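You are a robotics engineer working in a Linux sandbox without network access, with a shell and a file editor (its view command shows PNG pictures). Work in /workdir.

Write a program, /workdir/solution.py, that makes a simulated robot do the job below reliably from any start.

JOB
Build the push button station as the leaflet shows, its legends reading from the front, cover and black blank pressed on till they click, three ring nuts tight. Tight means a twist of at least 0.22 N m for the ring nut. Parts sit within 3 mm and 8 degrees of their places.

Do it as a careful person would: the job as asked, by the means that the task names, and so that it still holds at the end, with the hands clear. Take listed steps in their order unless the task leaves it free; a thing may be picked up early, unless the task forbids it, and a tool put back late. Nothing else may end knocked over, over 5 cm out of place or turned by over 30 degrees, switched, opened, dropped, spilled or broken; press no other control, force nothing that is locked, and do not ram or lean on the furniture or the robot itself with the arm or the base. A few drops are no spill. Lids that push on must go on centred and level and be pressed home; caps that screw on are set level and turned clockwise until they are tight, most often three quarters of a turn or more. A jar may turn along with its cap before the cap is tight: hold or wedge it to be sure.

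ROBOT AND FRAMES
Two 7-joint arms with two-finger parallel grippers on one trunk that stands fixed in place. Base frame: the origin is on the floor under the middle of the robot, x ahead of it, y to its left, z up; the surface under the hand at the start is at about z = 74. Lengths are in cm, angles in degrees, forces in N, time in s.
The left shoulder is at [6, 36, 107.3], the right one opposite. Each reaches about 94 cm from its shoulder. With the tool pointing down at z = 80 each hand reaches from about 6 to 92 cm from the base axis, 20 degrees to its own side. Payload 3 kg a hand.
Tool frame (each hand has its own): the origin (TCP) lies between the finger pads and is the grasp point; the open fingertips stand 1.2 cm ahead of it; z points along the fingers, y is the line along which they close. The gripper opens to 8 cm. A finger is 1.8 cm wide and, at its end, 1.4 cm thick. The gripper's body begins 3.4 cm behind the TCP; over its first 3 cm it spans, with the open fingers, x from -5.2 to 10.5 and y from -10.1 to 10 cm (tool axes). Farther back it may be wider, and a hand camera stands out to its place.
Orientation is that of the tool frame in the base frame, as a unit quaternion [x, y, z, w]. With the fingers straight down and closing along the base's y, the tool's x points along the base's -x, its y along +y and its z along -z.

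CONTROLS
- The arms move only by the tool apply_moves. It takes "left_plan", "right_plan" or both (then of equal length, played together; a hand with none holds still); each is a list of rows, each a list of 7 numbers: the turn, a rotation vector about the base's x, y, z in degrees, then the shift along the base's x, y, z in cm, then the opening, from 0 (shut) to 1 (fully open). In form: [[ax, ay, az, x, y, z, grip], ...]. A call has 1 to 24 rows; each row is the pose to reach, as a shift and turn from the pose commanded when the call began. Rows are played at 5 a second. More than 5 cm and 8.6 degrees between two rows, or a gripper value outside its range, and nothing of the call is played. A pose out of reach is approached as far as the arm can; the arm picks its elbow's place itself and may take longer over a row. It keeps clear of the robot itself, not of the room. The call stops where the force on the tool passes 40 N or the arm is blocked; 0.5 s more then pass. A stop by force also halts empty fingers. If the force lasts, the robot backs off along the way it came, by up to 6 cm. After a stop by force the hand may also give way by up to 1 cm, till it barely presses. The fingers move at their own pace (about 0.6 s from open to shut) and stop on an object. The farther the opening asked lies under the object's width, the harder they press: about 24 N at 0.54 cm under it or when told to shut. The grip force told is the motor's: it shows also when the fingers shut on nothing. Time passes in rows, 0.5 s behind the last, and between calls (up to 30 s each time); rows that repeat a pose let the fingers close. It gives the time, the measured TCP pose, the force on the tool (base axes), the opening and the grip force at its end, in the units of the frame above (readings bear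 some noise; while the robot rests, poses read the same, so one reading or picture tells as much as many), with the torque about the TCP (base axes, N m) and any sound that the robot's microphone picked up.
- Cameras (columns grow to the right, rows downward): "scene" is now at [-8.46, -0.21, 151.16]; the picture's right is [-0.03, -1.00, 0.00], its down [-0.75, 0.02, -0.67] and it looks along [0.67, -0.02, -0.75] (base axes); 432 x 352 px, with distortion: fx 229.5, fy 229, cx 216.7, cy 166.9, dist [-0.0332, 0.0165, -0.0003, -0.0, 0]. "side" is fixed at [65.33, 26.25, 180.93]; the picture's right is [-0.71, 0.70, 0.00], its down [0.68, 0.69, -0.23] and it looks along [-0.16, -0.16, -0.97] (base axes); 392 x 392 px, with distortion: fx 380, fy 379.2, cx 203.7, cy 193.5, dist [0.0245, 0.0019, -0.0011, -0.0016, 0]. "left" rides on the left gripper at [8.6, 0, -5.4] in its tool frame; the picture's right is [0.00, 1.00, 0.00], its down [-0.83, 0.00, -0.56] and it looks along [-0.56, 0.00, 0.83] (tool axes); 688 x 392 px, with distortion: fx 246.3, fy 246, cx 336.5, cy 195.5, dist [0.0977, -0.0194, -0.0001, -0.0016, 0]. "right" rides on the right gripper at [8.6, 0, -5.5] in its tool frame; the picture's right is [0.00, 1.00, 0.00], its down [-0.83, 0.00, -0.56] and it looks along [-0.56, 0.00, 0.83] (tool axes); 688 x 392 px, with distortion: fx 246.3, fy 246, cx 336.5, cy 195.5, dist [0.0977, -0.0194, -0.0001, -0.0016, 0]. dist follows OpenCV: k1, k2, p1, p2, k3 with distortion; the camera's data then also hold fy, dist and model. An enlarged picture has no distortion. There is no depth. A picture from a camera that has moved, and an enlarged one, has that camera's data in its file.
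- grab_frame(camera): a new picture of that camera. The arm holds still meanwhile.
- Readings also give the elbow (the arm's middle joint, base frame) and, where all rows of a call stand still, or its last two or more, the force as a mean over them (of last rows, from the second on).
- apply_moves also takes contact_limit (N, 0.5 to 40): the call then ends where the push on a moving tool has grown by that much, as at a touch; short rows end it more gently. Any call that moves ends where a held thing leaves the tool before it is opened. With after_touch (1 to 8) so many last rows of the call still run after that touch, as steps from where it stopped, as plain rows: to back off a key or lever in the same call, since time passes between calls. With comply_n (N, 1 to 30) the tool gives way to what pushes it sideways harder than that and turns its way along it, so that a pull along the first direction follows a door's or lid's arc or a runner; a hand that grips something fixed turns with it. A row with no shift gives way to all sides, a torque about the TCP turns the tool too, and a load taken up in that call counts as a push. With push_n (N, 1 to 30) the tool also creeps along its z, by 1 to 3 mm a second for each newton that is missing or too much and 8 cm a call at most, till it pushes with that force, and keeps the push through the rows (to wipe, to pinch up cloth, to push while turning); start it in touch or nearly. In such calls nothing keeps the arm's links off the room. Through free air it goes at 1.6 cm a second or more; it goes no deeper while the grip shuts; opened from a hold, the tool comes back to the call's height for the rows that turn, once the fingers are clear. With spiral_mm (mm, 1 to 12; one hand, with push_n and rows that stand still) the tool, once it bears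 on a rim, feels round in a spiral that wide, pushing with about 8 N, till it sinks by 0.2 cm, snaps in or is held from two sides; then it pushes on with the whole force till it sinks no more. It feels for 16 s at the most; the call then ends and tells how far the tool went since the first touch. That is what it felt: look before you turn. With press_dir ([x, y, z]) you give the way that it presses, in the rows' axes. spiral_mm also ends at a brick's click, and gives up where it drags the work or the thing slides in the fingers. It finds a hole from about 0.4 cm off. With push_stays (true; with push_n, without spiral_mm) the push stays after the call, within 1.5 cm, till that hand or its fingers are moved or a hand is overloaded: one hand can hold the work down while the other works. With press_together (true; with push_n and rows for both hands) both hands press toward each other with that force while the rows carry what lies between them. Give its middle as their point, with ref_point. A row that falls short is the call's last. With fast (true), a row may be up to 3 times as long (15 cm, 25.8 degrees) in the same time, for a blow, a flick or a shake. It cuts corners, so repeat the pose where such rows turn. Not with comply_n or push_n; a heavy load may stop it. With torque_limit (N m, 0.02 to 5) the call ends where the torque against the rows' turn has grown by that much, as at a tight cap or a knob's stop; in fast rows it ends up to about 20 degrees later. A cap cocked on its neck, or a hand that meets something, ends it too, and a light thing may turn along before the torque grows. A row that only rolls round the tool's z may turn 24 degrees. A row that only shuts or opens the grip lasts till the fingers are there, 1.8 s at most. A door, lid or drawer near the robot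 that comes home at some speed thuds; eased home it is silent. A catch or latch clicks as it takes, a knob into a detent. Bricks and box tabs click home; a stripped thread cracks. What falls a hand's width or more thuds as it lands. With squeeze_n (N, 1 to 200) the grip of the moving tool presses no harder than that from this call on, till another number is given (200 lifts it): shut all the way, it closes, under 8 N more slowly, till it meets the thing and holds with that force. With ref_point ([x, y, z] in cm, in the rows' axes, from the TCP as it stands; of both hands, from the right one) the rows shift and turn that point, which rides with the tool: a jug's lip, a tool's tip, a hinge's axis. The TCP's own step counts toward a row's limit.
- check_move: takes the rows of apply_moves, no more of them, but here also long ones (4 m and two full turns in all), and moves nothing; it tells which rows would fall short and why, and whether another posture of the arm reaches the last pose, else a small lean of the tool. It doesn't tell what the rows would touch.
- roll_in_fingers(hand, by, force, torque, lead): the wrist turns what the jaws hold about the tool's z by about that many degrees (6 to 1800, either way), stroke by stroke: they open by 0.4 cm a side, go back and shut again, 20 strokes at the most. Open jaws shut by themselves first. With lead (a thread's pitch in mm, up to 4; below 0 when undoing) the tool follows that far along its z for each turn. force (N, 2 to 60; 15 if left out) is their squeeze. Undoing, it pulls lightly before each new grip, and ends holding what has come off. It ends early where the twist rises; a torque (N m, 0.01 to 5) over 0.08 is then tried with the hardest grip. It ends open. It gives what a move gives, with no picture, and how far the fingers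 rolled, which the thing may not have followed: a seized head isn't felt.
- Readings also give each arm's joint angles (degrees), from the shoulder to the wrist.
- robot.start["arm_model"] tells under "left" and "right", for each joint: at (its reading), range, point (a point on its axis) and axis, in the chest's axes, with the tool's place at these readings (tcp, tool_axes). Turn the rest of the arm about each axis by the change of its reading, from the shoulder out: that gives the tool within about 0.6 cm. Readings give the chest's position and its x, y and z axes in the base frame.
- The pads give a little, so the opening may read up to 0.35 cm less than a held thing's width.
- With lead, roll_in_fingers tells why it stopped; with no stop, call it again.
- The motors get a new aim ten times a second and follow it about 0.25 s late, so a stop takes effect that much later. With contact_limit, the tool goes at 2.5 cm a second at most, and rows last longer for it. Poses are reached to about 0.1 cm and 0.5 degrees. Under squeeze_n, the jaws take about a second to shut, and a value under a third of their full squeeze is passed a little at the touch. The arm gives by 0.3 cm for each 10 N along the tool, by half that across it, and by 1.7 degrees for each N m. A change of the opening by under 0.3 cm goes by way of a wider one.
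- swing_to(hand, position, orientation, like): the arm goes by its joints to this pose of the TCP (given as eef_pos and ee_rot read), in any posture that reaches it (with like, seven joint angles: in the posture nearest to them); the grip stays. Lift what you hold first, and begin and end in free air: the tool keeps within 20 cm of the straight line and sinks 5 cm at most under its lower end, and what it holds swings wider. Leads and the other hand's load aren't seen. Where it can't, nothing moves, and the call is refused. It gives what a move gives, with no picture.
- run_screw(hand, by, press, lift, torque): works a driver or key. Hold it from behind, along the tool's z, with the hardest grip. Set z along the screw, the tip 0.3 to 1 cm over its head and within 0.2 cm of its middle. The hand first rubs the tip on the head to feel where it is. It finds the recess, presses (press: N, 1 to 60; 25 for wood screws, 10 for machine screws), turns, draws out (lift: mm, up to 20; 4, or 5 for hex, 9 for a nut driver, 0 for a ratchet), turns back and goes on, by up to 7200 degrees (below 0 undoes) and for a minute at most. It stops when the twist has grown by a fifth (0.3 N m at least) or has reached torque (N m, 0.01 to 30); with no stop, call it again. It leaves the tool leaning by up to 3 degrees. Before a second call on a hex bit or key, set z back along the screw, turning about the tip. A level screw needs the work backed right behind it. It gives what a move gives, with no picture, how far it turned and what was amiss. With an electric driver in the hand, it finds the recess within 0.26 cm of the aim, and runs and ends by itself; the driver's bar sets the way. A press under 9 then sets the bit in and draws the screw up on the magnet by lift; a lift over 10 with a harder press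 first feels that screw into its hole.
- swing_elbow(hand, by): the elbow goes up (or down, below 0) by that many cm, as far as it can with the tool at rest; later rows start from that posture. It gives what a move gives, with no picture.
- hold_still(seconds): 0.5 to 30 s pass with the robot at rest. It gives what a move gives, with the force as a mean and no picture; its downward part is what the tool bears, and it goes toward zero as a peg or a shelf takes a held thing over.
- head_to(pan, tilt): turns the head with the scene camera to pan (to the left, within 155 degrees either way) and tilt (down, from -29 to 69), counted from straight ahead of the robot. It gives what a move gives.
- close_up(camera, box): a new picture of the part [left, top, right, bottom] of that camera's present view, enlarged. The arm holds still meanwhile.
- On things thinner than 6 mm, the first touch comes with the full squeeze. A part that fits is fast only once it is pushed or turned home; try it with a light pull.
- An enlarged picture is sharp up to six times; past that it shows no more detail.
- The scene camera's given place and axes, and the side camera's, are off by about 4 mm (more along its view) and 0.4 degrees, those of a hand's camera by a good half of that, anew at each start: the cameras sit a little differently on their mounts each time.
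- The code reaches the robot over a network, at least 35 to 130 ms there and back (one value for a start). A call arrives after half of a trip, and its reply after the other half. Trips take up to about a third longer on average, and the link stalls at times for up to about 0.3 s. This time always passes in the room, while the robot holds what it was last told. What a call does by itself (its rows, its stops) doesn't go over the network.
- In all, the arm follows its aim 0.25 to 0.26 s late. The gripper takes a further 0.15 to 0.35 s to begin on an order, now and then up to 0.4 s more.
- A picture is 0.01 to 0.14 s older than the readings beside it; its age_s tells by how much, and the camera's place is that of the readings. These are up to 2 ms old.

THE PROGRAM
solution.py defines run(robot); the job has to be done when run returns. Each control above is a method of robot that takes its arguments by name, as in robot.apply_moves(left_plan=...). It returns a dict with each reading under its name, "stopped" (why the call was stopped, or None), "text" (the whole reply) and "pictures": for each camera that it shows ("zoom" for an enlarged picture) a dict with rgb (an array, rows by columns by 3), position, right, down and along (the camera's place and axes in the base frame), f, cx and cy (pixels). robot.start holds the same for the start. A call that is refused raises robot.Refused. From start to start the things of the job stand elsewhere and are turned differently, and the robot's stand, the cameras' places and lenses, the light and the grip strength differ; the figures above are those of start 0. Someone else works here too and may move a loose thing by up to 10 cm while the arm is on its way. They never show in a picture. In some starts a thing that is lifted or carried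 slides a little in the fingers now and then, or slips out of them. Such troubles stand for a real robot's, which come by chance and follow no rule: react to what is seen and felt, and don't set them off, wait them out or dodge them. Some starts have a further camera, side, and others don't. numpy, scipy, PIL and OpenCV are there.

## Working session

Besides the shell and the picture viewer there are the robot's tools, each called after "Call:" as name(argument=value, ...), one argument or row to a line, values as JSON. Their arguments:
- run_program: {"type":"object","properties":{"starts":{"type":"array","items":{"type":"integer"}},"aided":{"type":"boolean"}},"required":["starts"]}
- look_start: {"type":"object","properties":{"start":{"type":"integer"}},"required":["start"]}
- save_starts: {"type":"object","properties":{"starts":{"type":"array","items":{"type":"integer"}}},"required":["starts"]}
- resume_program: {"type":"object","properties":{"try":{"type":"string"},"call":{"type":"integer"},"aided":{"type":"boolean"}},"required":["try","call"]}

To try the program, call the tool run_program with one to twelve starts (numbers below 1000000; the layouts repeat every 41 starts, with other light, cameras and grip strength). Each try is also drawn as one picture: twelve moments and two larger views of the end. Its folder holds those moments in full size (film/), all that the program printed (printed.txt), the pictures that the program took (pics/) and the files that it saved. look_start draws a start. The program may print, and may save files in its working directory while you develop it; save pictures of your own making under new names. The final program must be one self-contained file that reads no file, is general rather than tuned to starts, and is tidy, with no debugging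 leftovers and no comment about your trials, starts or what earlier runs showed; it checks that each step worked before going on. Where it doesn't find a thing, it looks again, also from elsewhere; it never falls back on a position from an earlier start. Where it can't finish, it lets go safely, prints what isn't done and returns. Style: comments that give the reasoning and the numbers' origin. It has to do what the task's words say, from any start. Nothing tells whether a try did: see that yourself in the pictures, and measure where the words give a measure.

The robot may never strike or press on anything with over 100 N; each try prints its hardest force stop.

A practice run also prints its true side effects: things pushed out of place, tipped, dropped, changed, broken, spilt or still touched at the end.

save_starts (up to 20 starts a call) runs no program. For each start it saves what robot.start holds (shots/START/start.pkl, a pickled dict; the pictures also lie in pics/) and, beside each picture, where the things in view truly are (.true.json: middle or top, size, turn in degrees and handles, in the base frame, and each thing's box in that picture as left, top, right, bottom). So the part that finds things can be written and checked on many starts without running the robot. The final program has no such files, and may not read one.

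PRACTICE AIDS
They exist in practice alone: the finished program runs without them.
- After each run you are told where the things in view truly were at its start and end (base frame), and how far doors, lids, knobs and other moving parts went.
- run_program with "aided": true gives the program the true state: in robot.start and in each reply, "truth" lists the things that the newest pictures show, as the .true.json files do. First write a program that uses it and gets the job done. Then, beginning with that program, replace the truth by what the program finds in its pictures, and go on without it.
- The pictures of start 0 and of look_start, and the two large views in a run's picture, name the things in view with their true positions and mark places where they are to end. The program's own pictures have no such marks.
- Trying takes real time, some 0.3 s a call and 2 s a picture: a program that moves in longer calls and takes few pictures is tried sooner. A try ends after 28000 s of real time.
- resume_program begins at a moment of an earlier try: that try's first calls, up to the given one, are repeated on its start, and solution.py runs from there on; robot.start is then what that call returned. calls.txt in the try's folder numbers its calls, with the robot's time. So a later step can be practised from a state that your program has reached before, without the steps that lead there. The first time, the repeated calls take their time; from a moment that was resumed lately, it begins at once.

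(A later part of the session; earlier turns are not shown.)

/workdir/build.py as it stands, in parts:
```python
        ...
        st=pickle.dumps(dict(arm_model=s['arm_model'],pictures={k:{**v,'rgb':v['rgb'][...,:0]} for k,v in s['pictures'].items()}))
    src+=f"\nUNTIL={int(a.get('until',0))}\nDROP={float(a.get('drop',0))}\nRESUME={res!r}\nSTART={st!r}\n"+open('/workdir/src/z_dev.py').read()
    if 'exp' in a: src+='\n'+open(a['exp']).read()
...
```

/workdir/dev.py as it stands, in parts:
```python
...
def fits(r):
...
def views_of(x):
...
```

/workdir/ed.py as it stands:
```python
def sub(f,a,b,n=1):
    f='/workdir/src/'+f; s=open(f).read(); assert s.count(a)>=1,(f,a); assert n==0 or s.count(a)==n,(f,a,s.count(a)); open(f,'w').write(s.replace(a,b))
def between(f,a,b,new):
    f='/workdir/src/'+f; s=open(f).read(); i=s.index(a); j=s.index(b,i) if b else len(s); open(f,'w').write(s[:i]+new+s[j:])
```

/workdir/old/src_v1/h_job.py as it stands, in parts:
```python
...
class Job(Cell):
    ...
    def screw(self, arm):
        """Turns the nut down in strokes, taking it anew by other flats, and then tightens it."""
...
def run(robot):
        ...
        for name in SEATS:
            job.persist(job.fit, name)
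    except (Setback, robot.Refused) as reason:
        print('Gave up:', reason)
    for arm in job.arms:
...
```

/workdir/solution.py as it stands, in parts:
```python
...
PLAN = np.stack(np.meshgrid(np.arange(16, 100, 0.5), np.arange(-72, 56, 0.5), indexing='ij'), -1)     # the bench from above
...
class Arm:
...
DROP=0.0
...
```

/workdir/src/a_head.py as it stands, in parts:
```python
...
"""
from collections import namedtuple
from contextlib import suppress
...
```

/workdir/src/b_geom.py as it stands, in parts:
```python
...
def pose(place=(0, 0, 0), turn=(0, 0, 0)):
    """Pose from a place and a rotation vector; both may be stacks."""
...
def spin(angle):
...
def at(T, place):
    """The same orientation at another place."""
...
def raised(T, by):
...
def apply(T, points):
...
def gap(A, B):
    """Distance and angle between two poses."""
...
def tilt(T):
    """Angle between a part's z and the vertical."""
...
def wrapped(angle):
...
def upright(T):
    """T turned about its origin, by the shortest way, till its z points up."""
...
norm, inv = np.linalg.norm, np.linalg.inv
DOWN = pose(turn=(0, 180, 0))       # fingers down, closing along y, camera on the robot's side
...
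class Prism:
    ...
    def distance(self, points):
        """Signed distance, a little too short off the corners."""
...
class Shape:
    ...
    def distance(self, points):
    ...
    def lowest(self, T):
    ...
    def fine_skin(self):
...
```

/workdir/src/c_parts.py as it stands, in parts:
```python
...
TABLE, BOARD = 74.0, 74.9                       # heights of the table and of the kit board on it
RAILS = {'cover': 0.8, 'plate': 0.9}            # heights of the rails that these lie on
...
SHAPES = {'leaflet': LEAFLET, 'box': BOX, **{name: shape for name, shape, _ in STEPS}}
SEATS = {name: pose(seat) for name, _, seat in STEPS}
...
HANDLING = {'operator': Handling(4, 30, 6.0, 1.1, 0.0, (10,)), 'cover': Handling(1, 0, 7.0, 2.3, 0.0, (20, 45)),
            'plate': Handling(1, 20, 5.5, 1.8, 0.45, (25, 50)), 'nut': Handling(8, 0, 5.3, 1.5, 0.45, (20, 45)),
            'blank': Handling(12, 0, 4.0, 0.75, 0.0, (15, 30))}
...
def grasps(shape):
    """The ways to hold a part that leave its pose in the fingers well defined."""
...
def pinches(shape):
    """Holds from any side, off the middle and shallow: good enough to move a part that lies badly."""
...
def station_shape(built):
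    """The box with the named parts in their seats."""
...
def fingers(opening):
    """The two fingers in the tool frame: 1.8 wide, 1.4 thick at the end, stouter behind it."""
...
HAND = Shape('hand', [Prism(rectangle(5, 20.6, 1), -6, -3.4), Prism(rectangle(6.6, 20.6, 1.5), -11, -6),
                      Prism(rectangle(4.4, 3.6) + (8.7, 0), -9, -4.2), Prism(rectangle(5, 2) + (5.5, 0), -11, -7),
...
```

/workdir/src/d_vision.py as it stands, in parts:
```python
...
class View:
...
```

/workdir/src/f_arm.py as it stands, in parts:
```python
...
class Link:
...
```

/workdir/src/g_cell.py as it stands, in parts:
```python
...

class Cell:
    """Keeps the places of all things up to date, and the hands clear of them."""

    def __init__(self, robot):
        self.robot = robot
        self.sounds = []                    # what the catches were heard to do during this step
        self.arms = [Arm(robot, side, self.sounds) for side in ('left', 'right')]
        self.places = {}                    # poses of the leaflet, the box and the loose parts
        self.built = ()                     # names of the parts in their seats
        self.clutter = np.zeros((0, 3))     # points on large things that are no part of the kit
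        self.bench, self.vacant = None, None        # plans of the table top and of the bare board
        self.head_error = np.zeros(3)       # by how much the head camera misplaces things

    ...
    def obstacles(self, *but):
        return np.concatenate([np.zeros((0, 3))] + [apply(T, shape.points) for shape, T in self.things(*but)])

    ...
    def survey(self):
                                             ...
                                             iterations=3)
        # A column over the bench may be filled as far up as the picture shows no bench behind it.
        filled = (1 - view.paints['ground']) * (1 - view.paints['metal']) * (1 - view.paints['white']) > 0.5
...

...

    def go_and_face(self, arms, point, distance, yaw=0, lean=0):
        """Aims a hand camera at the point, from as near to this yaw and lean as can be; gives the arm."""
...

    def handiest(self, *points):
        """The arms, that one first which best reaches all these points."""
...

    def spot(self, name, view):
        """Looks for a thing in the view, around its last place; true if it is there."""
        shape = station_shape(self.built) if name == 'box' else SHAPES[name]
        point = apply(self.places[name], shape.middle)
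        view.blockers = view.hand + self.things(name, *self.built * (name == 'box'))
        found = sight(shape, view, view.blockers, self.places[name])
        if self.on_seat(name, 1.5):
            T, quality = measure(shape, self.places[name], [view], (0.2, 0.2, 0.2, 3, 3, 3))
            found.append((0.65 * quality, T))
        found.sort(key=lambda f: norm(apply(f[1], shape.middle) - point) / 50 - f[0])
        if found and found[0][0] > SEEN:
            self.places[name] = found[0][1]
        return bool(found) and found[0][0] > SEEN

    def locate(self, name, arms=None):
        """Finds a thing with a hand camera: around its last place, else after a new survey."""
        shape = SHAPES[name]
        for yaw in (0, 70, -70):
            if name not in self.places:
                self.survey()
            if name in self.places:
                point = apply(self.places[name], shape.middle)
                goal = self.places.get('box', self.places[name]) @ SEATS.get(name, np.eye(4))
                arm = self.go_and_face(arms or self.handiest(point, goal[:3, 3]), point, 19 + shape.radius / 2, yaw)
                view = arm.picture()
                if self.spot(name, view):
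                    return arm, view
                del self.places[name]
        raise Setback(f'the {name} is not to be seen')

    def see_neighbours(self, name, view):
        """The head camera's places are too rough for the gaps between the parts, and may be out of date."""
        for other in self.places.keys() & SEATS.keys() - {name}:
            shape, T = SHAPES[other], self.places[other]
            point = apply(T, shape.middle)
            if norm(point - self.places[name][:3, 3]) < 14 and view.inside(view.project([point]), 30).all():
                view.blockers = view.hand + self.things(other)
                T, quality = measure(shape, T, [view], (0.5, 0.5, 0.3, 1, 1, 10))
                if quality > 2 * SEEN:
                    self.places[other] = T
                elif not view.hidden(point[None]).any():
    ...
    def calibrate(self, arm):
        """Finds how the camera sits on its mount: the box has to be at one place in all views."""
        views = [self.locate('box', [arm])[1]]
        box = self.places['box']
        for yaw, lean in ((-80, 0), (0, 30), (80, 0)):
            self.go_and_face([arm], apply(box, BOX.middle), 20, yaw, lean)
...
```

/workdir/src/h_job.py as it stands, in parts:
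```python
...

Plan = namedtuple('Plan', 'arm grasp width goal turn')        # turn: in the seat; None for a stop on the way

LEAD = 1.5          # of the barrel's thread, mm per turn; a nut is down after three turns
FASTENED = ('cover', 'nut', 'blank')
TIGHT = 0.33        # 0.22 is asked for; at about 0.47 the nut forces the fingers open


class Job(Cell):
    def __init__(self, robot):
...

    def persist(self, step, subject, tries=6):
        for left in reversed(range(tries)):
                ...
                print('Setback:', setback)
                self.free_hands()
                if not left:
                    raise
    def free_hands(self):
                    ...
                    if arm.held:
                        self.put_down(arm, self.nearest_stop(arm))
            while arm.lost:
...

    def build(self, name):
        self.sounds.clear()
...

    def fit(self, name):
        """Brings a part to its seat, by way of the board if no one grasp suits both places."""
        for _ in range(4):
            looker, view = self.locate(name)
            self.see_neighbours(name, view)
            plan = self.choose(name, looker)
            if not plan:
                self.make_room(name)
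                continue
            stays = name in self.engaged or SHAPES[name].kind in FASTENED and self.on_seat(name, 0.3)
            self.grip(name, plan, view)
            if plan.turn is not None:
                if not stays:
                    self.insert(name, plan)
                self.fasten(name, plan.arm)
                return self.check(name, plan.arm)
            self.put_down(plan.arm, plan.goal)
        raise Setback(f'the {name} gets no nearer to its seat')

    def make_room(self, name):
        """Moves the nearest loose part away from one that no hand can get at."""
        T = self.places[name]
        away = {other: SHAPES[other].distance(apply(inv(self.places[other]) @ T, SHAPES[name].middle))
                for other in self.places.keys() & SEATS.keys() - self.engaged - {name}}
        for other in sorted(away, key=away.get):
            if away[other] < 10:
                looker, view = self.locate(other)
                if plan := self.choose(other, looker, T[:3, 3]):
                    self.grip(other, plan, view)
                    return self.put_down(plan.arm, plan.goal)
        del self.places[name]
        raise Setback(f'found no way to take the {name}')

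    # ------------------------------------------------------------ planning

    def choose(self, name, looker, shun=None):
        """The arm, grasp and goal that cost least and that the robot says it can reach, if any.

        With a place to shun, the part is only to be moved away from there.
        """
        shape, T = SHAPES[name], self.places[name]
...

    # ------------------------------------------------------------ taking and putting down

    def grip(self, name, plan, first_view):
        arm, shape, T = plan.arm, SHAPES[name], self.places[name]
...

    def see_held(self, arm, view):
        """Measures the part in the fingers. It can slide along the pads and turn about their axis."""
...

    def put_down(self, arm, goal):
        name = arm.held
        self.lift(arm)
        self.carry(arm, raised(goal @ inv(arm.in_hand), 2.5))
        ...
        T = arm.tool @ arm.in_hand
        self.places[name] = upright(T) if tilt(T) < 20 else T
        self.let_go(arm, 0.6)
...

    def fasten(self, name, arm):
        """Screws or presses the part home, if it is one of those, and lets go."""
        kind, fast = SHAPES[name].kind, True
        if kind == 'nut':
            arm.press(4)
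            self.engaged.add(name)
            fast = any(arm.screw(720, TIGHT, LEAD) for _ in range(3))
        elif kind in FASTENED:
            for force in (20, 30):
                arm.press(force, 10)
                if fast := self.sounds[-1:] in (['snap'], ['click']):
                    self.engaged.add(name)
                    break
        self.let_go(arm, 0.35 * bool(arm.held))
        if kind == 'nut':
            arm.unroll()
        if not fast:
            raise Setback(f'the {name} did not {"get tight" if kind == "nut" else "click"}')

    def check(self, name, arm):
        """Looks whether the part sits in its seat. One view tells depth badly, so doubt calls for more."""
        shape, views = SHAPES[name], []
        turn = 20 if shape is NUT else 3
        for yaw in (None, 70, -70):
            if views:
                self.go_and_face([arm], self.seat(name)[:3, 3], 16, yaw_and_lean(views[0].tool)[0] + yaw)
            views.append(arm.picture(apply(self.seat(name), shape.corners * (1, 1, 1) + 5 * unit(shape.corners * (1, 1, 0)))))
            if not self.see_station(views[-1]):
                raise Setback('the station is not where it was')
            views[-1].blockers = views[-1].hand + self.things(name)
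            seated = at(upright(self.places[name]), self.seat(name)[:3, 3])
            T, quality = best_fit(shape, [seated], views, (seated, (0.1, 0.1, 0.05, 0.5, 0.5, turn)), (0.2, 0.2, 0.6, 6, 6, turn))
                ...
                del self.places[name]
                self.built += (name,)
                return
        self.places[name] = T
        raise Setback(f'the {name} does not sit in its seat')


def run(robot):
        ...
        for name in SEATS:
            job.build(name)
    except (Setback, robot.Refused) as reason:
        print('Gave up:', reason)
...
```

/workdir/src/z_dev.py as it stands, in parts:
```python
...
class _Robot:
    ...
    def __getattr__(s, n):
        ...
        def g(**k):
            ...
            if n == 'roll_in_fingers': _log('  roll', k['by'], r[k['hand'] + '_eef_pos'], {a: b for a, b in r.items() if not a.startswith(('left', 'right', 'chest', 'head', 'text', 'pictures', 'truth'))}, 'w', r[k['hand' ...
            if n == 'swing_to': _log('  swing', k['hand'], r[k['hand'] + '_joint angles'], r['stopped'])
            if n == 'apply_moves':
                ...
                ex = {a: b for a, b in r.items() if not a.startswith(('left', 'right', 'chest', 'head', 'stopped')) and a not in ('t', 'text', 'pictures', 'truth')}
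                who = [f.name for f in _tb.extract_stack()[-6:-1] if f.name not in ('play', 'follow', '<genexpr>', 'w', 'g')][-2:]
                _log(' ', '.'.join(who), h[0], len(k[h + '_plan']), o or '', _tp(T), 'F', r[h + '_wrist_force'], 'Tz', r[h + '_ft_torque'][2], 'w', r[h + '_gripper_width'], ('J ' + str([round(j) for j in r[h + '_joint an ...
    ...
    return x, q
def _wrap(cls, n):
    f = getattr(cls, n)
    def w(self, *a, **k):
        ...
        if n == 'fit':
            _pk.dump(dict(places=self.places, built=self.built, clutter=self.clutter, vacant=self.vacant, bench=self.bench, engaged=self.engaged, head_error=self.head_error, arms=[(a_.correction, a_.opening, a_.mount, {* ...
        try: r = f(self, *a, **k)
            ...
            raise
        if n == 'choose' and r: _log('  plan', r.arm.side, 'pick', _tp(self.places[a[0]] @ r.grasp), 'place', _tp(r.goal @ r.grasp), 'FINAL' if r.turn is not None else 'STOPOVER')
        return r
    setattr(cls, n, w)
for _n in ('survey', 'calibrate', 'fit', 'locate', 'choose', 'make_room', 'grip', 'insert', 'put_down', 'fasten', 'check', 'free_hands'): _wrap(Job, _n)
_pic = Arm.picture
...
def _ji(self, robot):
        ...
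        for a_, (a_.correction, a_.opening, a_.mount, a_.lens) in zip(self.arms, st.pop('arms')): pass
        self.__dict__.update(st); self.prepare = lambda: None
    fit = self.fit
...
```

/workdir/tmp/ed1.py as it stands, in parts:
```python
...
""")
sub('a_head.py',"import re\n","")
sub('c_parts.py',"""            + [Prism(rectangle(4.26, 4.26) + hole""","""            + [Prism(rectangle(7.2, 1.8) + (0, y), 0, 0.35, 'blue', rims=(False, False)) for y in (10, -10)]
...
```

```bash
cd /workdir; cat > tmp/ed2.py <<'E'
from ed import *
f='g_cell.py'
between(f,"        self.robot = robot\n","        self.places = {}",'''        self.robot = Link(robot)
        self.arms = [Arm(self.robot, side) for side in ('left', 'right')]
''')
sub(f,"""        self.bench, self.vacant = None, None        # plans of the table top and of the bare board
""","""        self.rails = np.zeros((0, 3))       # points on the rails near the part that was last looked at
        self.strayed = set()                # parts that may lie anyhow, after a setback
        self.bench, self.board, self.vacant = None, None, None      # plans of table top, board and bare board
""")
sub(f,"np.concatenate([np.zeros((0, 3))] + [apply(T, shape.points)","np.concatenate([self.rails] + [apply(T, shape.points)")
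sub(f,"""        # A column over the bench may""","""        outline = cv2.convexHull(np.argwhere(self.vacant & ndimage.binary_opening(self.vacant, iterations=3))[:, ::-1].astype(np.int32))
        self.board = cv2.fillConvexPoly(np.zeros(self.vacant.shape, np.uint8), outline, 1) > 0
        # A column over the bench may""")
sub(f,"np.argwhere(self.vacant & ndimage.binary_opening(self.vacant, iterations=3))","np.argwhere(ndimage.binary_opening(self.vacant, iterations=3))")
between(f,"    def go_and_face(","    def handiest(",'''    def go_over(self, options, opening, rise, but=None):
        """Of (price, arm, pose), goes `rise` over the best that has room and is in reach; gives arm and pose."""
        points = self.obstacles(but)
        options = [(cost + self.crowding(arm, T, opening, points), arm, T) for cost, arm, T in cheapest(options, 200)]
        for _, arm, T in cheapest(options, 12):
            if self.reaches(arm, raised(T, rise)):
                self.travel(arm, raised(T, rise))
                return arm, T
        raise Setback('no hand gets there')

    def go_and_face(self, arms, point, distance, yaw=0, lean=0):
        """Aims a hand camera at the point, from as near to this yaw and lean as can be; gives the arm."""
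        yaws, leans, turned = attitudes((-30, -15, 0, 15, 30))
        wish, options = abs(wrapped(yaws - yaw)) / 20 + abs(leans - lean) / 6, []
        for rank, arm in enumerate(arms):
            poses = at(turned, point - turned[:, :3, :3] @ apply(arm.mount, (0, 0, distance)) - (0, 0, 1))
            options += [(cost + 4 * rank, arm, T) for cost, T in zip(wish + arm.effort(poses), poses)]
        return self.go_over(options, 8, 1)[0]

''')
sub(f,"class Cell:",'''def attitudes(leans):
    """The tool pointing down at many yaws and these leans: the angles and the poses."""
    yaws, leans = np.reshape(np.meshgrid(range(-180, 180, 15), leans), (2, -1))
    return yaws, leans, spin(yaws) @ pose(turn=np.outer(leans, (0, 1, 0))) @ DOWN


class Cell:''')
between(f,"    def spot(self","    def see_neighbours(",'''    def spot(self, name, view):
        """Looks on the bench for a thing, around its last place; true if it is there."""
        shape = station_shape(self.built) if name == 'box' else SHAPES[name]
        point = apply(self.places[name], shape.middle)
        view.blockers = view.hand + self.things(name, *self.built * (name == 'box'))
        found = sight(shape, view, view.blockers, self.places[name])
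        found.sort(key=lambda f: norm(apply(f[1], shape.middle) - point) / 50 - f[0])
        if found and found[0][0] > SEEN:
            self.places[name] = found[0][1]
        return bool(found) and found[0][0] > SEEN

    def hunt(self, name, arm, views):
        """Looks from two more sides for a part that may lie anyhow; true if it is there."""
        shape, last = SHAPES[name], self.places[name]
        starts = [last] + ([self.places[name]] if self.spot(name, views[0]) else [])
        point = np.r_[apply(last, shape.middle)[:2], BOARD + 3]
        for turn in (105, -105):
            with suppress(Setback):
                self.go_and_face([arm], point, 23 + shape.radius / 2, yaw_and_lean(views[0].tool)[0] + turn)
                views.append(arm.picture(point + (10 + shape.radius) * np.r_[np.eye(3), -np.eye(3)] * (1, 1, 0.3)))
        for view in views:
            self.see_station(view)
            view.blockers = view.hand + self.things(name)
        levels = np.where(ndimage.binary_dilation(self.board, iterations=3), BOARD, TABLE)
        twins = [apply(T, shape.middle) for other, T in self.things(name) if other is shape]
        for score, T in hunter(shape).hunt(views, self.things(name), point, levels, starts):
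            if score > SEEN and all(norm(apply(T, shape.middle) - twin) > 1 for twin in twins):
                self.places[name] = T
                return True
        return False

    def locate(self, name, arms=None):
        """Finds a thing with a hand camera: around its last place, else after a new survey, else at the station."""
        shape = SHAPES[name]
        for yaw in (0, 70, -70):
            if name not in self.places:
                self.survey()
            if name in SEATS:
                self.places.setdefault(name, self.seat(name))
            if name in self.places:
                point = apply(self.places[name], shape.middle)
                goal = self.places.get('box', self.places[name]) @ SEATS.get(name, np.eye(4))
                arm = self.go_and_face(arms or self.handiest(point, goal[:3, 3]), point, 19 + shape.radius / 2, yaw)
                views = [arm.picture()]
                if name not in self.strayed and self.spot(name, views[0]) or name in SEATS and self.hunt(name, arm, views):
                    self.see_rails(name, views[0])
                    if shape.kind == 'plate':
                        self.places[name] = by_legend(shape, self.places[name], views)
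                    return arm, views
                del self.places[name]
        raise Setback(f'the {name} is not to be seen')

    def see_rails(self, name, view):
        """The rails near a part: wood on the board, where both their foot and their top would show it."""
        wood = view.paints['wood'] * ~view.covered(view.hand + self.things())
        spots = np.mgrid[-8:8:0.2, -8:8:0.2, 0:1].reshape(3, -1).T + (*self.places[name][:2, 3], BOARD)
        found = on_plan(self.board, spots)
        for height in (0.15, 0.75):
            found &= sample(wood, view.project(spots + (0, 0, height))[None])[0] > 0.5
        self.rails = np.r_[spots[found] + (0, 0, 0.4), spots[found] + (0, 0, 0.85)]

''')
sub(f,"views = [self.locate('box', [arm])[1]]","views = self.locate('box', [arm])[1]")
sub(f,"for yaw, lean in ((-80, 0), (0, 30), (80, 0)):","for yaw, lean in ((-75, 0), (0, 30), (75, 0)):")
sub(f,"for yaw in (0, 70, -70):","for yaw in (0, 75, -75):")

f='h_job.py'
between(f,"Plan = namedtuple","LEAD =",'''# goal: the part's pose, or None to turn it over. turn: that in its seat, or None for a stop on the way.
Plan = namedtuple('Plan', 'arm grasp width goal turn')

''')
sub(f,"FASTENED = ('cover', 'nut', 'blank')\n","""CAUGHT = ('cover', 'blank')         # held by catches, which take at about 5 N
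FASTENED = (*CAUGHT, 'nut')
""")
sub(f,"""                self.free_hands()
                if not left:""","""                self.strayed.add(subject)
                self.free_hands()
                if not left:""")
between(f,"    def build(self","    # ------------------------------------------------------------ taking",'''    def fit(self, name):
        """Brings a part to its seat, by way of the board if no one grasp suits both places."""
        for _ in range(5):
            looker, views = self.locate(name)
            kind = SHAPES[name].kind
            if kind not in FASTENED and self.on_seat(name, 0.3) and self.sits(name, looker):
                return
            self.see_neighbours(name, views[0])
            plan = self.choose(name, looker)
            if not plan:
                self.make_room(name)
                continue
            stays = name in self.engaged or kind in FASTENED and self.on_seat(name, 0.3)
            self.grip(name, plan, views)
            if plan.turn is not None:
                if not stays:
                    self.insert(name, plan)
                self.fasten(name, plan.arm)
                if not self.sits(name, plan.arm):
                    raise Setback(f'the {name} does not sit in its seat')
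                return
            if plan.goal is None:
                self.strayed.add(name)
                self.put_down(self.hand_over(plan.arm))
            else:
                self.put_down(plan.arm, plan.goal)
        raise Setback(f'the {name} gets no nearer to its seat')

    def make_room(self, name):
        """For a part that no hand can get at: moves the nearest loose one away, else drags it into the open."""
        T = self.places[name]
        away = {other: SHAPES[other].distance(apply(inv(self.places[other]) @ T, SHAPES[name].middle))
                for other in self.places.keys() & SEATS.keys() - self.engaged - {name}}
        for other in sorted(away, key=away.get):
            if away[other] < (10 if SHAPES[other].kind == 'operator' else 5):
                looker, views = self.locate(other)
                if (plan := self.choose(other, looker, T[:3, 3])) and plan.goal is not None:
                    self.grip(other, plan, views)
                    return self.put_down(plan.arm, plan.goal)
        if SHAPES[name].lowest(T) > BOARD + 0.5:
            raise Setback(f'found no way to take the {name}')
        return self.drag(name)

    # ------------------------------------------------------------ planning

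    def choose(self, name, looker, shun=None):
        """The arm, grasp and goal that cost least and that the robot says it can reach, if any.

        With a place to shun, the part is only to be moved away from there.
        """
        shape, T = SHAPES[name], self.places[name]
        how, exact = HANDLING[shape.kind], grasps(shape)
        turns = spin(np.arange(how.turns) * 360 / how.turns)
        seats = self.seat(name) @ turns
        # At the seat the camera best looks across the box.
        at_seat = (np.where(tilt(exact.poses @ DOWN) < how.slant + 1, 0, np.inf)[:, None]
                   + 1.5 * abs((turns @ exact.poses[:, None])[..., 1, 0]))
        picks = self.picks(name, exact, looker)
        plan = None if shun is not None else self.best_plan(name, exact, picks, seats, at_seat, how.stop + 0.3, turns)
        if plan or name in self.engaged:
            return plan
        # A stop is as good as the next step from it: to the seat, or else onto the part's foot.
        stops, costs = self.stops(name, T, shun)
        tools, onward = stops @ exact.poses[:, None], []
        for arm in self.arms:
            then = np.minimum((at_seat + arm.effort(seats @ exact.poses[:, None])).min(1),
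                              np.where(tilt(exact.poses @ DOWN) < 56, 12, np.inf))
            onward.append(np.where(HAND.lowest(tools) > BOARD + 0.4, arm.effort(tools) + (exact.prices + then)[:, None], np.inf))
        costs = costs + np.minimum(np.min(onward, axis=(0, 1)), 30)
        plan = self.best_plan(name, exact, picks, stops, costs[None], 0.3)
        if not plan:
            rough = pinches(shape)
            picks = self.picks(name, rough, looker)
            plan = self.best_plan(name, rough, picks, stops, costs[None], 0.3)
            if not plan and tilt(T) > 100:
                plan = self.best_plan(name, rough, picks, raised(T, 3)[None], np.zeros((1, 1)), 0)
                return plan and plan._replace(goal=None)
        return plan

    def picks(self, name, holds, looker):
        """For each arm, the price of taking the part in each of these ways."""
        shape, T = SHAPES[name], self.places[name]
        tools, points, floor = T @ holds.poses, self.obstacles(name), min(shape.lowest(T), BOARD)
        possible = (HAND.lowest(tools) > BOARD) & (fingers(6).lowest(tools) > floor - 0.5) & (tilt(tools @ DOWN) < 75)
        picks = {}
        for arm in self.arms:
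            prices = holds.prices + np.maximum(arm.effort(tools), arm.effort(backed(tools, 5))) + (arm is not looker)
            picks[arm], usable = np.full(len(prices), np.inf), np.flatnonzero(possible & (prices < np.inf))
            for k in usable[np.argsort(prices[usable])]:
                misses = sum(np.less(gap(tools[k], miss), (1.2, 25)).all() for miss in self.missed)
                if misses < 3 and (picks[arm] < np.inf).sum() < 100:
                    picks[arm][k] = prices[k] + 6 * misses + self.crowding(arm, tools[k], holds.widths[k] + 1.2, points, floor)
        return picks

    def best_plan(self, name, holds, picks, goals, costs, height, turns=None):
        """costs: for each hold and goal. height: at which over its goal the part is let go."""
        points, options = self.obstacles(name), []
        for arm in self.arms:
            usable = np.flatnonzero(picks[arm] < np.inf)
            tools, drop = off_the_board(raised(goals @ holds.poses[usable, None], height))
            total = (picks[arm][:, None] + costs)[usable] + drop + arm.effort(raised(tools, 3))
            options += [(total[k, j], arm, usable[k], j, tools[k, j]) for k in range(len(usable)) for j in np.argsort(total[k])[:12]]
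        options = [(cost + self.crowding(arm, place, holds.widths[k] + 1, points), arm, k, j, place)
                   for cost, arm, k, j, place in cheapest(options, 300)]
        refusals = Counter()
        for _, arm, k, j, place in cheapest(options, 300):
            pick = self.places[name] @ holds.poses[k]
            if refusals[arm, k] < 2 and refusals.total() < 40:
                if self.reaches(arm, raised(pick, 7), pick, raised(pick, 7), raised(place, 5), place):
                    return Plan(arm, holds.poses[k], holds.widths[k], goals[j], None if turns is None else turns[j])
                refusals[arm, k] += 1
        return None

    def stops(self, name, T, shun=None):
        """Poses on the bare board in which the part, now at T, can be let go, and a price for each."""
        shape = SHAPES[name]
        ways = [(np.eye(4), 0)] + [(pose(turn=np.multiply(axis, angle)), 1 + angle / 10) for angle in HANDLING[shape.kind].tilts
                                   for axis in ((1, 0, 0), (-1, 0, 0), (0, 1, 0), (0, -1, 0))]
        if shape.kind == 'operator' and tilt(T) > 30:
            # One that can't be stood up from where it lies is first laid where there is room.
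            ways += [(pose(turn=(0, 90, 0)) @ spin(angle), 8) for angle in (0, 90, 180, 270)]
        spots = PLAN[::5, ::5][(self.vacant & self.bench)[::5, ::5]]
        spots = (pose(np.c_[spots, np.zeros(len(spots))])[:, None] @ spin(np.arange(0, 360, 30))).reshape(-1, 4, 4)
        near, found = spatial.cKDTree(self.obstacles(name)[:, :2]), []
        for attitude, price in ways:
            poses = raised(spots @ attitude, BOARD - shape.lowest(attitude))
            foot = apply(poses, shape.points[::len(shape.points) // 30 + 1])
            room = near.query(foot[..., :2], distance_upper_bound=8)[0].min(1)
            costs = price + norm(poses[:, :2, 3] - T[:2, 3], axis=1) / 15 + np.maximum(6 - room, 0)
            if shun is not None:
                costs += np.maximum(16 - norm(poses[:, :2, 3] - shun[:2], axis=1), 0)
            usable = np.flatnonzero(on_plan(self.vacant, foot).all(1) & (room > 2))
            usable = usable[np.argsort(costs[usable])[:150 if price else 400]]
            found.append((poses[usable], costs[usable]))
        return map(np.concatenate, zip(*found))

    def nearest_stop(self, arm):
        """Where to put the held part down; at worst where it lay."""
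        points = self.obstacles()
        stops, costs = self.stops(arm.held, arm.tool @ arm.in_hand)
        tools, drop = off_the_board(raised(stops @ inv(arm.in_hand), 0.3))
        costs = costs + drop + arm.effort(tools) + abs(arm.roll(tools) - arm.roll(arm.tool)) / 60
        options = [(cost + self.crowding(arm, T, arm.width + 1, points), T, stop)
                   for cost, T, stop in cheapest(zip(costs, tools, stops), 100)]
        return next((stop for _, T, stop in cheapest(options, 20) if arm.can_follow(raised(T, 3), T)), self.places[arm.held])

''')
sub(f,"class Job(Cell):",'''def off_the_board(tools):
    """These poses, raised till the fingertips clear the board, and a price for how far the part then falls."""
    drop = np.maximum(BOARD + 0.1 - fingers(6).lowest(tools), 0)
    tools = at(tools, tools[..., :3, 3] + drop[..., None] * (0, 0, 1))
    return tools, np.where((drop < 1.2) & (HAND.lowest(tools) > BOARD + 0.4), 4 * drop, np.inf)


class Job(Cell):''')
sub('a_head.py',"import namedtuple","import Counter, namedtuple")
sub(f,"self.put_down(arm, self.nearest_stop(arm))","self.put_down(arm)")
between(f,"    def grip(self","    def see_held(",'''    def grip(self, name, plan, views):
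        arm, shape, T = plan.arm, SHAPES[name], self.places[name]
        arm.opening = plan.width + 1.2
        self.travel(arm, backed(T @ plan.grasp, 6.5))
        view = arm.picture(apply(T, shape.corners))
        view.blockers = view.hand + self.things(name)
        if len(visible_edges(shape, T, view)) > 40 and measure(shape, T, [view], (0.3, 0.3, 0.3, 3, 3, 4))[1] < SEEN:
            raise Setback(f'the {name} is no longer where it was')
        # Most likely it stands level, on the table, on the board or on rails.
        levels = np.array([TABLE, BOARD, BOARD + RAILS.get(shape.kind, 0), self.seat(name)[2, 3]][:3 + int(self.on_seat(name, 1))])
        level = at(upright(T), (*T[:2, 3], levels[abs(levels - T[2, 3]).argmin()]))
        likely = (level, (0.3, 0.3, 0.005, 0.01, 0.01, 4)) if np.less(gap(T, level), (0.6, 8)).all() else (T, (0.1, 0.1, 0.1, 2, 2, 2))
        T, _ = best_fit(shape, [T], [*views, view], likely, (0.3, 0.3, 0.3, 4, 4, 4))
        self.places[name], tool = T, T @ plan.grasp
        if shape.kind == 'plate' and by_legend(shape, T, [*views, view]) is not T:
            raise Setback(f'the {name} lies the other way up')
        self.missed.append(tool)
        arm.move(backed(tool, 3.5))
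        if arm.feel(tool, 0.4, 4) > 0.25:
            raise Setback(f'a finger met something on the way to the {name}')
        arm.settle(tool, 0.08)
        if fingers(8).lowest(tool) < shape.lowest(T) + 0.1 < BOARD + 0.3:
            # A plate flat on the bench is thinner than the camera's error, so the bench is felt for.
            arm.feel(raised(tool, -0.4), 0.06, 2)
        self.take(name, arm, inv(plan.grasp), plan.width)
        arm.in_hand = at(inv(arm.tool) @ T, (inv(arm.tool) @ T)[:3, 3] * (1, 0, 1) + arm.in_hand[:3, 3] * (0, 1, 0))      # the fingers centre it
        self.missed.pop()

    def take(self, name, arm, in_hand, width):
        arm.shut()
        if not max(width - 0.45, 0.08) < arm.width < width + 0.3:
            raise Setback(f'the fingers shut to {arm.width:.1f} cm on the {name}')
        arm.held, arm.in_hand = name, in_hand

    def lift(self, arm):
        if arm.feel(raised(arm.tool, 2.5), 0.5, 8) > 0.3:
            name = arm.held
            self.missed.append(arm.tool)
            self.let_go(arm, 0.6)
            raise Setback(f'the {name} is caught on something')

    def hand_over(self, giver):
        """Passes an upturned part to the other hand, which can hold it the right way up; gives that arm."""
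        name, taker, holds = giver.held, self.arms[giver is self.arms[0]], grasps(SHAPES[giver.held])
        own = np.r_[fingers(round(giver.width, 1)).fine_skin[:, :3], HAND.points]
        takes = [(price, G, width) for G, width, price in zip(giver.in_hand @ holds.poses, holds.widths, holds.prices) if G[2, 2] < -0.6
                 and min(part.distance(apply(inv(G), own)).min() for part in (HAND, fingers(width), fingers(width + 1.2))) > 0.15]
        # The hands meet side on, high enough for their bodies to clear all that stands on the bench.
        meetings = [pose((x, 0, OVER_ALL + 12)) @ spin(yaw) @ pose(turn=(-lean * giver.sign, 0, 0)) @ DOWN @ spin(roll)
                    for x in (45, 55) for yaw in (-20, 0, 20) for lean in (75, 90) for roll in range(0, 360, 45)]
        options = [(price + giver.effort(T) + taker.effort(T @ G), T, G, width) for T in meetings for price, G, width in takes]
        self.lift(giver)
        for _, T, G, width in cheapest(options, 40):
            if self.reaches(giver, T) and taker.can_follow(backed(T @ G, 12)):
                break
        else:
            raise Setback(f'the hands cannot meet to turn the {name} over')
        self.travel(giver, T)
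        taker.opening = width + 1.2
        self.travel(taker, backed(giver.tool @ G, 12))
        taker.move(backed(giver.tool @ G, 3))
        if taker.feel(giver.tool @ G, 0.4, 4) > 0.25:
            raise Setback(f'a finger met something on the way to the {name}')
        taker.settle(giver.tool @ G, 0.08)
        self.take(name, taker, inv(G) @ giver.in_hand, width)
        self.let_go(giver, 0.6)
        giver.move(backed(giver.tool, 12))
        self.park(giver)
        return taker

    def touch(self, name, point):
        """Sets the fingertips down on this point of a part, from whichever side has room; gives the arm."""
        turned = attitudes((-20, 0, 20, 35, 50))[2]
        tools = at(turned, point - 1.2 * turned[:, :3, 2])
        tools[:, 2, 3] += point[2] + 0.3 - fingers(0.5).lowest(tools)
        for arm in self.arms:
            arm.opening = 0.5
        arm, T = self.go_over([(cost, arm, T) for arm in self.arms for cost, T in zip(arm.effort(tools), tools)], 0.5, 3, name)
        arm.feel(raised(T, 0.4), 0.5, 3)
        arm.settle(raised(T, 0.4), 0.08)
        arm.feel(raised(T, -0.9), 0.12, 3)
        return arm

    def drag(self, name):
        """Slides a part out into the open under the fingertips: rubber grips it better than the board does."""
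        shape, T = SHAPES[name], self.places[name]
        points, near = apply(T, shape.points), spatial.cKDTree(self.obstacles(name)[:, :2])
        way = max(spin(np.arange(0, 360, 15))[:, :3, 0], key=lambda way: sum(
            min(near.query((points + far * way)[:, :2])[0].min(), 4) - 2 * (not on_plan(self.vacant, T[:3, 3] + far * way)) for far in range(1, 8)))
        arm = self.touch(name, np.r_[apply(T, shape.middle)[:2], points[:, 2].max()])
        arm.play(arm.route(arm.tool, pose(6 * way) @ arm.tool, step=0.4), push_n=4, press_dir=[0, 0, -1])
        self.places[name] = pose(6 * way) @ T
        arm.move(raised(arm.tool, 4), step=1)

''')
sub(f,"""    def put_down(self, arm, goal):
        name = arm.held
""","""    def put_down(self, arm, goal=None):
        name, goal = arm.held, self.nearest_stop(arm) if goal is None else goal
""")
sub(f,"self.places[name] = upright(T) if tilt(T) < 20 else T","self.places[name] = T if tilt(T) > 60 else at(upright(T), (*T[:2, 3], BOARD))")
between(f,"    def fasten(self","    def check(self",'''    def fasten(self, name, arm):
        """Screws or presses the part home, if it is one of those, and lets go."""
        kind = SHAPES[name].kind
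        if kind == 'nut':
            arm.press(4)
            self.engaged.add(name)
            tight = any(arm.screw(720, TIGHT, LEAD) for _ in range(4))
            self.let_go(arm, 0)
            arm.unroll()
            if not tight:
                raise Setback(f'the {name} did not get tight')
            return
        for force in {'cover': (6, 12, 20), 'blank': (6,)}.get(kind, ()):
            if self.robot.catches <= CAUGHT.index(kind):
                arm.press(force, 10)
        if kind in CAUGHT and self.robot.catches > CAUGHT.index(kind):
            self.engaged.add(name)
        self.let_go(arm, 0.35)

    def latch(self, name):
        """Taps on the cover and the blank while a catch is open. Fingers that grip, or over 10 N, can spring the blank's."""
        caught = [other for other in reversed(CAUGHT) if other in self.built]
        for other, force in [(other, force) for force in (6, 10) for other in caught]:
            if self.robot.catches < len(caught):
                arm = self.touch(other, apply(self.seat(other), (0, 0, SHAPES[other].corners[:, 2].max())))
                arm.press(force, 8)
                arm.move(raised(arm.tool, 4), step=0.7, rest=3)
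        if self.robot.catches < len(caught):
            raise Setback(f'after the {name}, no click from the {" or the ".join(caught)}')

''')
sub(f,"""    def check(self, name, arm):
""","""    def sits(self, name, arm):
""")
sub(f,"""                self.built += (name,)
                return
        self.places[name] = T
        raise Setback(f'the {name} does not sit in its seat')
""","""                self.built += (name,)
                return True
        self.places[name] = T
        return False
""")
sub(f,"for yaw in (None, 70, -70):","for yaw in (None, 75, -75):")
sub(f,"            job.build(name)\n","            job.persist(job.fit, name)\n            job.persist(job.latch, name, tries=2)\n")
sub(f,"def persist(self, step, subject, tries=6):","def persist(self, step, subject, tries=8):")

f='z_dev.py'
sub(f,"'fasten', 'check', 'free_hands')","'fasten', 'sits', 'free_hands', 'hunt', 'drag', 'hand_over', 'touch')")
sub(f,"bench=self.bench, ","bench=self.bench, board=self.board, rails=self.rails, strayed=self.strayed, catches=self.robot.catches, ")
sub(f,"        self.__dict__.update(st);","        self.robot.catches = st.pop('catches'); self.__dict__.update(st);")
sub(f,"'place', _tp(r.goal @ r.grasp),","'w', r.width, 'place', r.goal is not None and (_tp(r.goal @ r.grasp), round(tilt(r.goal))),")
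sub(f,"def _wrap(cls, n):",'''_hunt = Hunter.hunt
def _h(self, views, known, point, levels, starts):
    _S['quiet'] = 1; f = _hunt(self, views, known, point, levels, starts); _S['quiet'] = 0
    truth = {(t['name'], tuple(t['centre'])): t for v in views for t in v.truth if 'centre' in t}
    i = _dump('hunt', self.shape, views, known=list(known), point=point, levels=levels.astype(np.float16), starts=starts, found=f, R=f[0][1], truth=list(truth.values()))
    _log(f"  hunt#{i} {_name(self.shape)} v{[v.n for v in views]}", [round(float(s), 2) for s, _ in f], _p(f[0][1]), _true(self.shape, f[0][1]))
    return f
Hunter.hunt = _h
_leg = by_legend
def by_legend(shape, T, views):
    R = _leg(shape, T, views)
    if R is not T or tilt(T) > 90: _log('  legend: tilt', round(tilt(T)), '->', round(tilt(R)))
    return R
_play = Arm.play; _RNG = np.random.default_rng(); _DROPPED = set()
def _pl(self, path, **options):
    who = [f.name for f in _tb.extract_stack()]
    if DROP and self.held and 'carry' in who and 'aim' in who and self.held not in _DROPPED and len(path) > 8:
        _DROPPED.add(self.held)
        if _RNG.random() < DROP:
            k = len(path) - int(_RNG.integers(4, 10)) if _RNG.random() < .85 else int(_RNG.integers(len(path) - 3))
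            plan = self.plan(path[:k + 4])
            for row in plan[self.side + '_plan'][k:]: row[6] = min((self.width + 1) / 8, 1)
            _log('TEST DROP', self.held, k, len(path)); self.reading = self.robot.apply_moves(**plan); path = [self.tool] * 6
    return _play(self, path, **options)
Arm.play = _pl
def _wrap(cls, n):''')
sub(f,"('play', 'follow',","('play', '_pl', 'call', 'follow',")
sub(f,"_tb.extract_stack()[-6:-1]","_tb.extract_stack()[-9:-1]")
sub(f,"            if n == 'swing_to':","            if n == 'roll_in_fingers' and 'come off' in r['text']: _log('  text', r['text'][:400].replace('\\n', ' | '))\n            if n not in ('apply_moves', 'roll_in_fingers') and r.get('heard'): _log('  heard in', n, r['heard'])\n            if n == 'swing_to':")
E
python3 -c "import sys; sys.path.insert(0,'/workdir'); exec(open('tmp/ed2.py').read())"; python3 build.py; python3 --version
cat > t.py <<'E'
from dbg import *
for n in ('white operator','cover','red plate','red nut','blank'):
    t=time.time(); h=pinches(SHAPES[n]); print(n,len(h.widths),np.unique(h.widths.round(1)),np.percentile(h.prices,(0,10,50,90)),round(time.time()-t,1))
# legend contrast on recorded plate views
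for r in ('024_start7','024_start3','024_start6'):
  F=fits(r); out=[]
  for i,x in F.items():
    if 'plate' in x['shape'] and x['R'] is not None and len(x['views'])==1 and (x['what']=='sight' or x['q']>.4):
        view=views_of(x)[0]; T=x['R']; o=[]
        for Z in (T,T@pose((0,0,0))@pose((-3.3,0,0))):
            zone=apply(Z, np.mgrid[1.3:2.3:0.04, -1.7:1.7:0.04, 0.14:0.2].reshape(3, -1).T)
            uv, eye = view.project(zone), view.camera[:3, 3] - zone.mean(0)
            shown=view.inside(uv) & ~view.hidden(zone); tone=view.tone.mean(-1)
            d=sample(tone - cv2.GaussianBlur(tone, (0, 0), 0.2 * view.f / norm(eye)), uv[None])[0]
            if shown.mean()>.3: o.append(round(float(np.percentile(abs(d[shown]),70)),2))
            break
        out.append(f"{x['shape'][0]}{view.f/norm(eye):.0f}:{o}")
  print(r,' '.join(dict.fromkeys(out)))
E
./py t.py
```

```text
1985 lines
Python 3.13.15
white operator 5156 [2.2 2.3 2.4 2.8 2.9 3.  3.3 3.5 3.6 3.7 3.8 6. ] [0.03  1.936 4.052 7.278] 1.1
cover 3744 [1.  5.6] [0.    1.747 3.945 6.126] 0.8
red plate 4682 [0.3 4.4 5.1] [0.    1.269 3.267 5.742] 0.5
red nut 7160 [0.9 1.  3.6 3.8] [0.142 0.969 3.637 5.652] 0.7
blank 8708 [1.  1.7 2.9 3.  3.4 3.5 3.7 3.8] [0.237 1.397 3.192 5.911] 1.1
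024_start7 w7:[0.4] g7:[0.48] r7:[0.45] w12:[0.73] r11:[1.0] g11:[0.98] w48:[1.75] w38:[0.75] w39:[0.76] w25:[] g12:[1.02] g48:[1.64] g10:[0.72] g53:[2.14] g12:[0.99] g45:[2.07] g12:[0.91] g47:[1.58] g12:[0.95] g53:[2.12] g12:[0.96] g45:[2.08]
024_start3 w7:[0.34] g7:[0.52] r7:[0.51] w12:[0.58] g11:[0.85] r11:[0.89] w47:[1.44] w37:[0.72] w37:[0.71] w24:[0.95] w24:[0.93] g12:[1.07] g47:[1.5] g37:[0.76] g38:[0.76] g24:[1.25] g25:[1.18] r12:[0.94] r47:[1.36] r38:[0.7] r38:[0.69] r24:[0.99] r24:[0.98]
024_start6 w7:[0.37] g7:[0.55] r7:[0.56] w12:[0.43] g12:[0.94] r11:[0.82] w45:[1.75] w41:[0.99] w41:[1.01] w23:[1.2] w23:[1.19] g12:[0.72] g46:[2.11] g41:[1.37] g41:[1.16] g23:[1.57] g24:[1.57] r12:[1.28] r56:[2.33] r52:[1.65] r52:[1.62] r28:[1.68]
```

```bash
cd /workdir; ls; wc -l src/*.py; cat build.py
```

```text
build.py
dbg.py
dev.py
ed.py
lg.sh
mont.py
old
pics
py
reg.py
runs
shots
show.py
slides.py
solution.py
src
start0
t.py
tmp
tr.py
tune.py
vis.py
    16 src/a_head.py
   201 src/b_geom.py
   130 src/c_parts.py
   272 src/d_vision.py
   242 src/e_find.py
   199 src/f_arm.py
   319 src/g_cell.py
   449 src/h_job.py
   148 src/z_dev.py
  1976 total
"""build.py [final] | [until=N] [resume=path] [exp=file] [drop=name:rows,...]"""
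import sys,glob,pickle
a=dict(x.split('=') if '=' in x else (x,1) for x in sys.argv[1:])
src='\n'.join(open(f).read().rstrip('\n')+'\n' for f in sorted(glob.glob('/workdir/src/[a-y]_*.py')))
if 'final' not in a:
    res=st=None
    if 'resume' in a:
        res=open(a['resume'],'rb').read()
        s=pickle.load(open('/workdir/shots/0/start.pkl','rb'))
        st=pickle.dumps(dict(arm_model=s['arm_model'],pictures={k:{**v,'rgb':v['rgb'][...,:0]} for k,v in s['pictures'].items()}))
    src+=f"\nUNTIL={int(a.get('until',0))}\nDROP={float(a.get('drop',0))}\nRESUME={res!r}\nSTART={st!r}\n"+open('/workdir/src/z_dev.py').read()
    if 'exp' in a: src+='\n'+open(a['exp']).read()
open('/workdir/solution.py','w').write(src)
compile(src,'solution.py','exec'); print(len(src.splitlines()),'lines')
```

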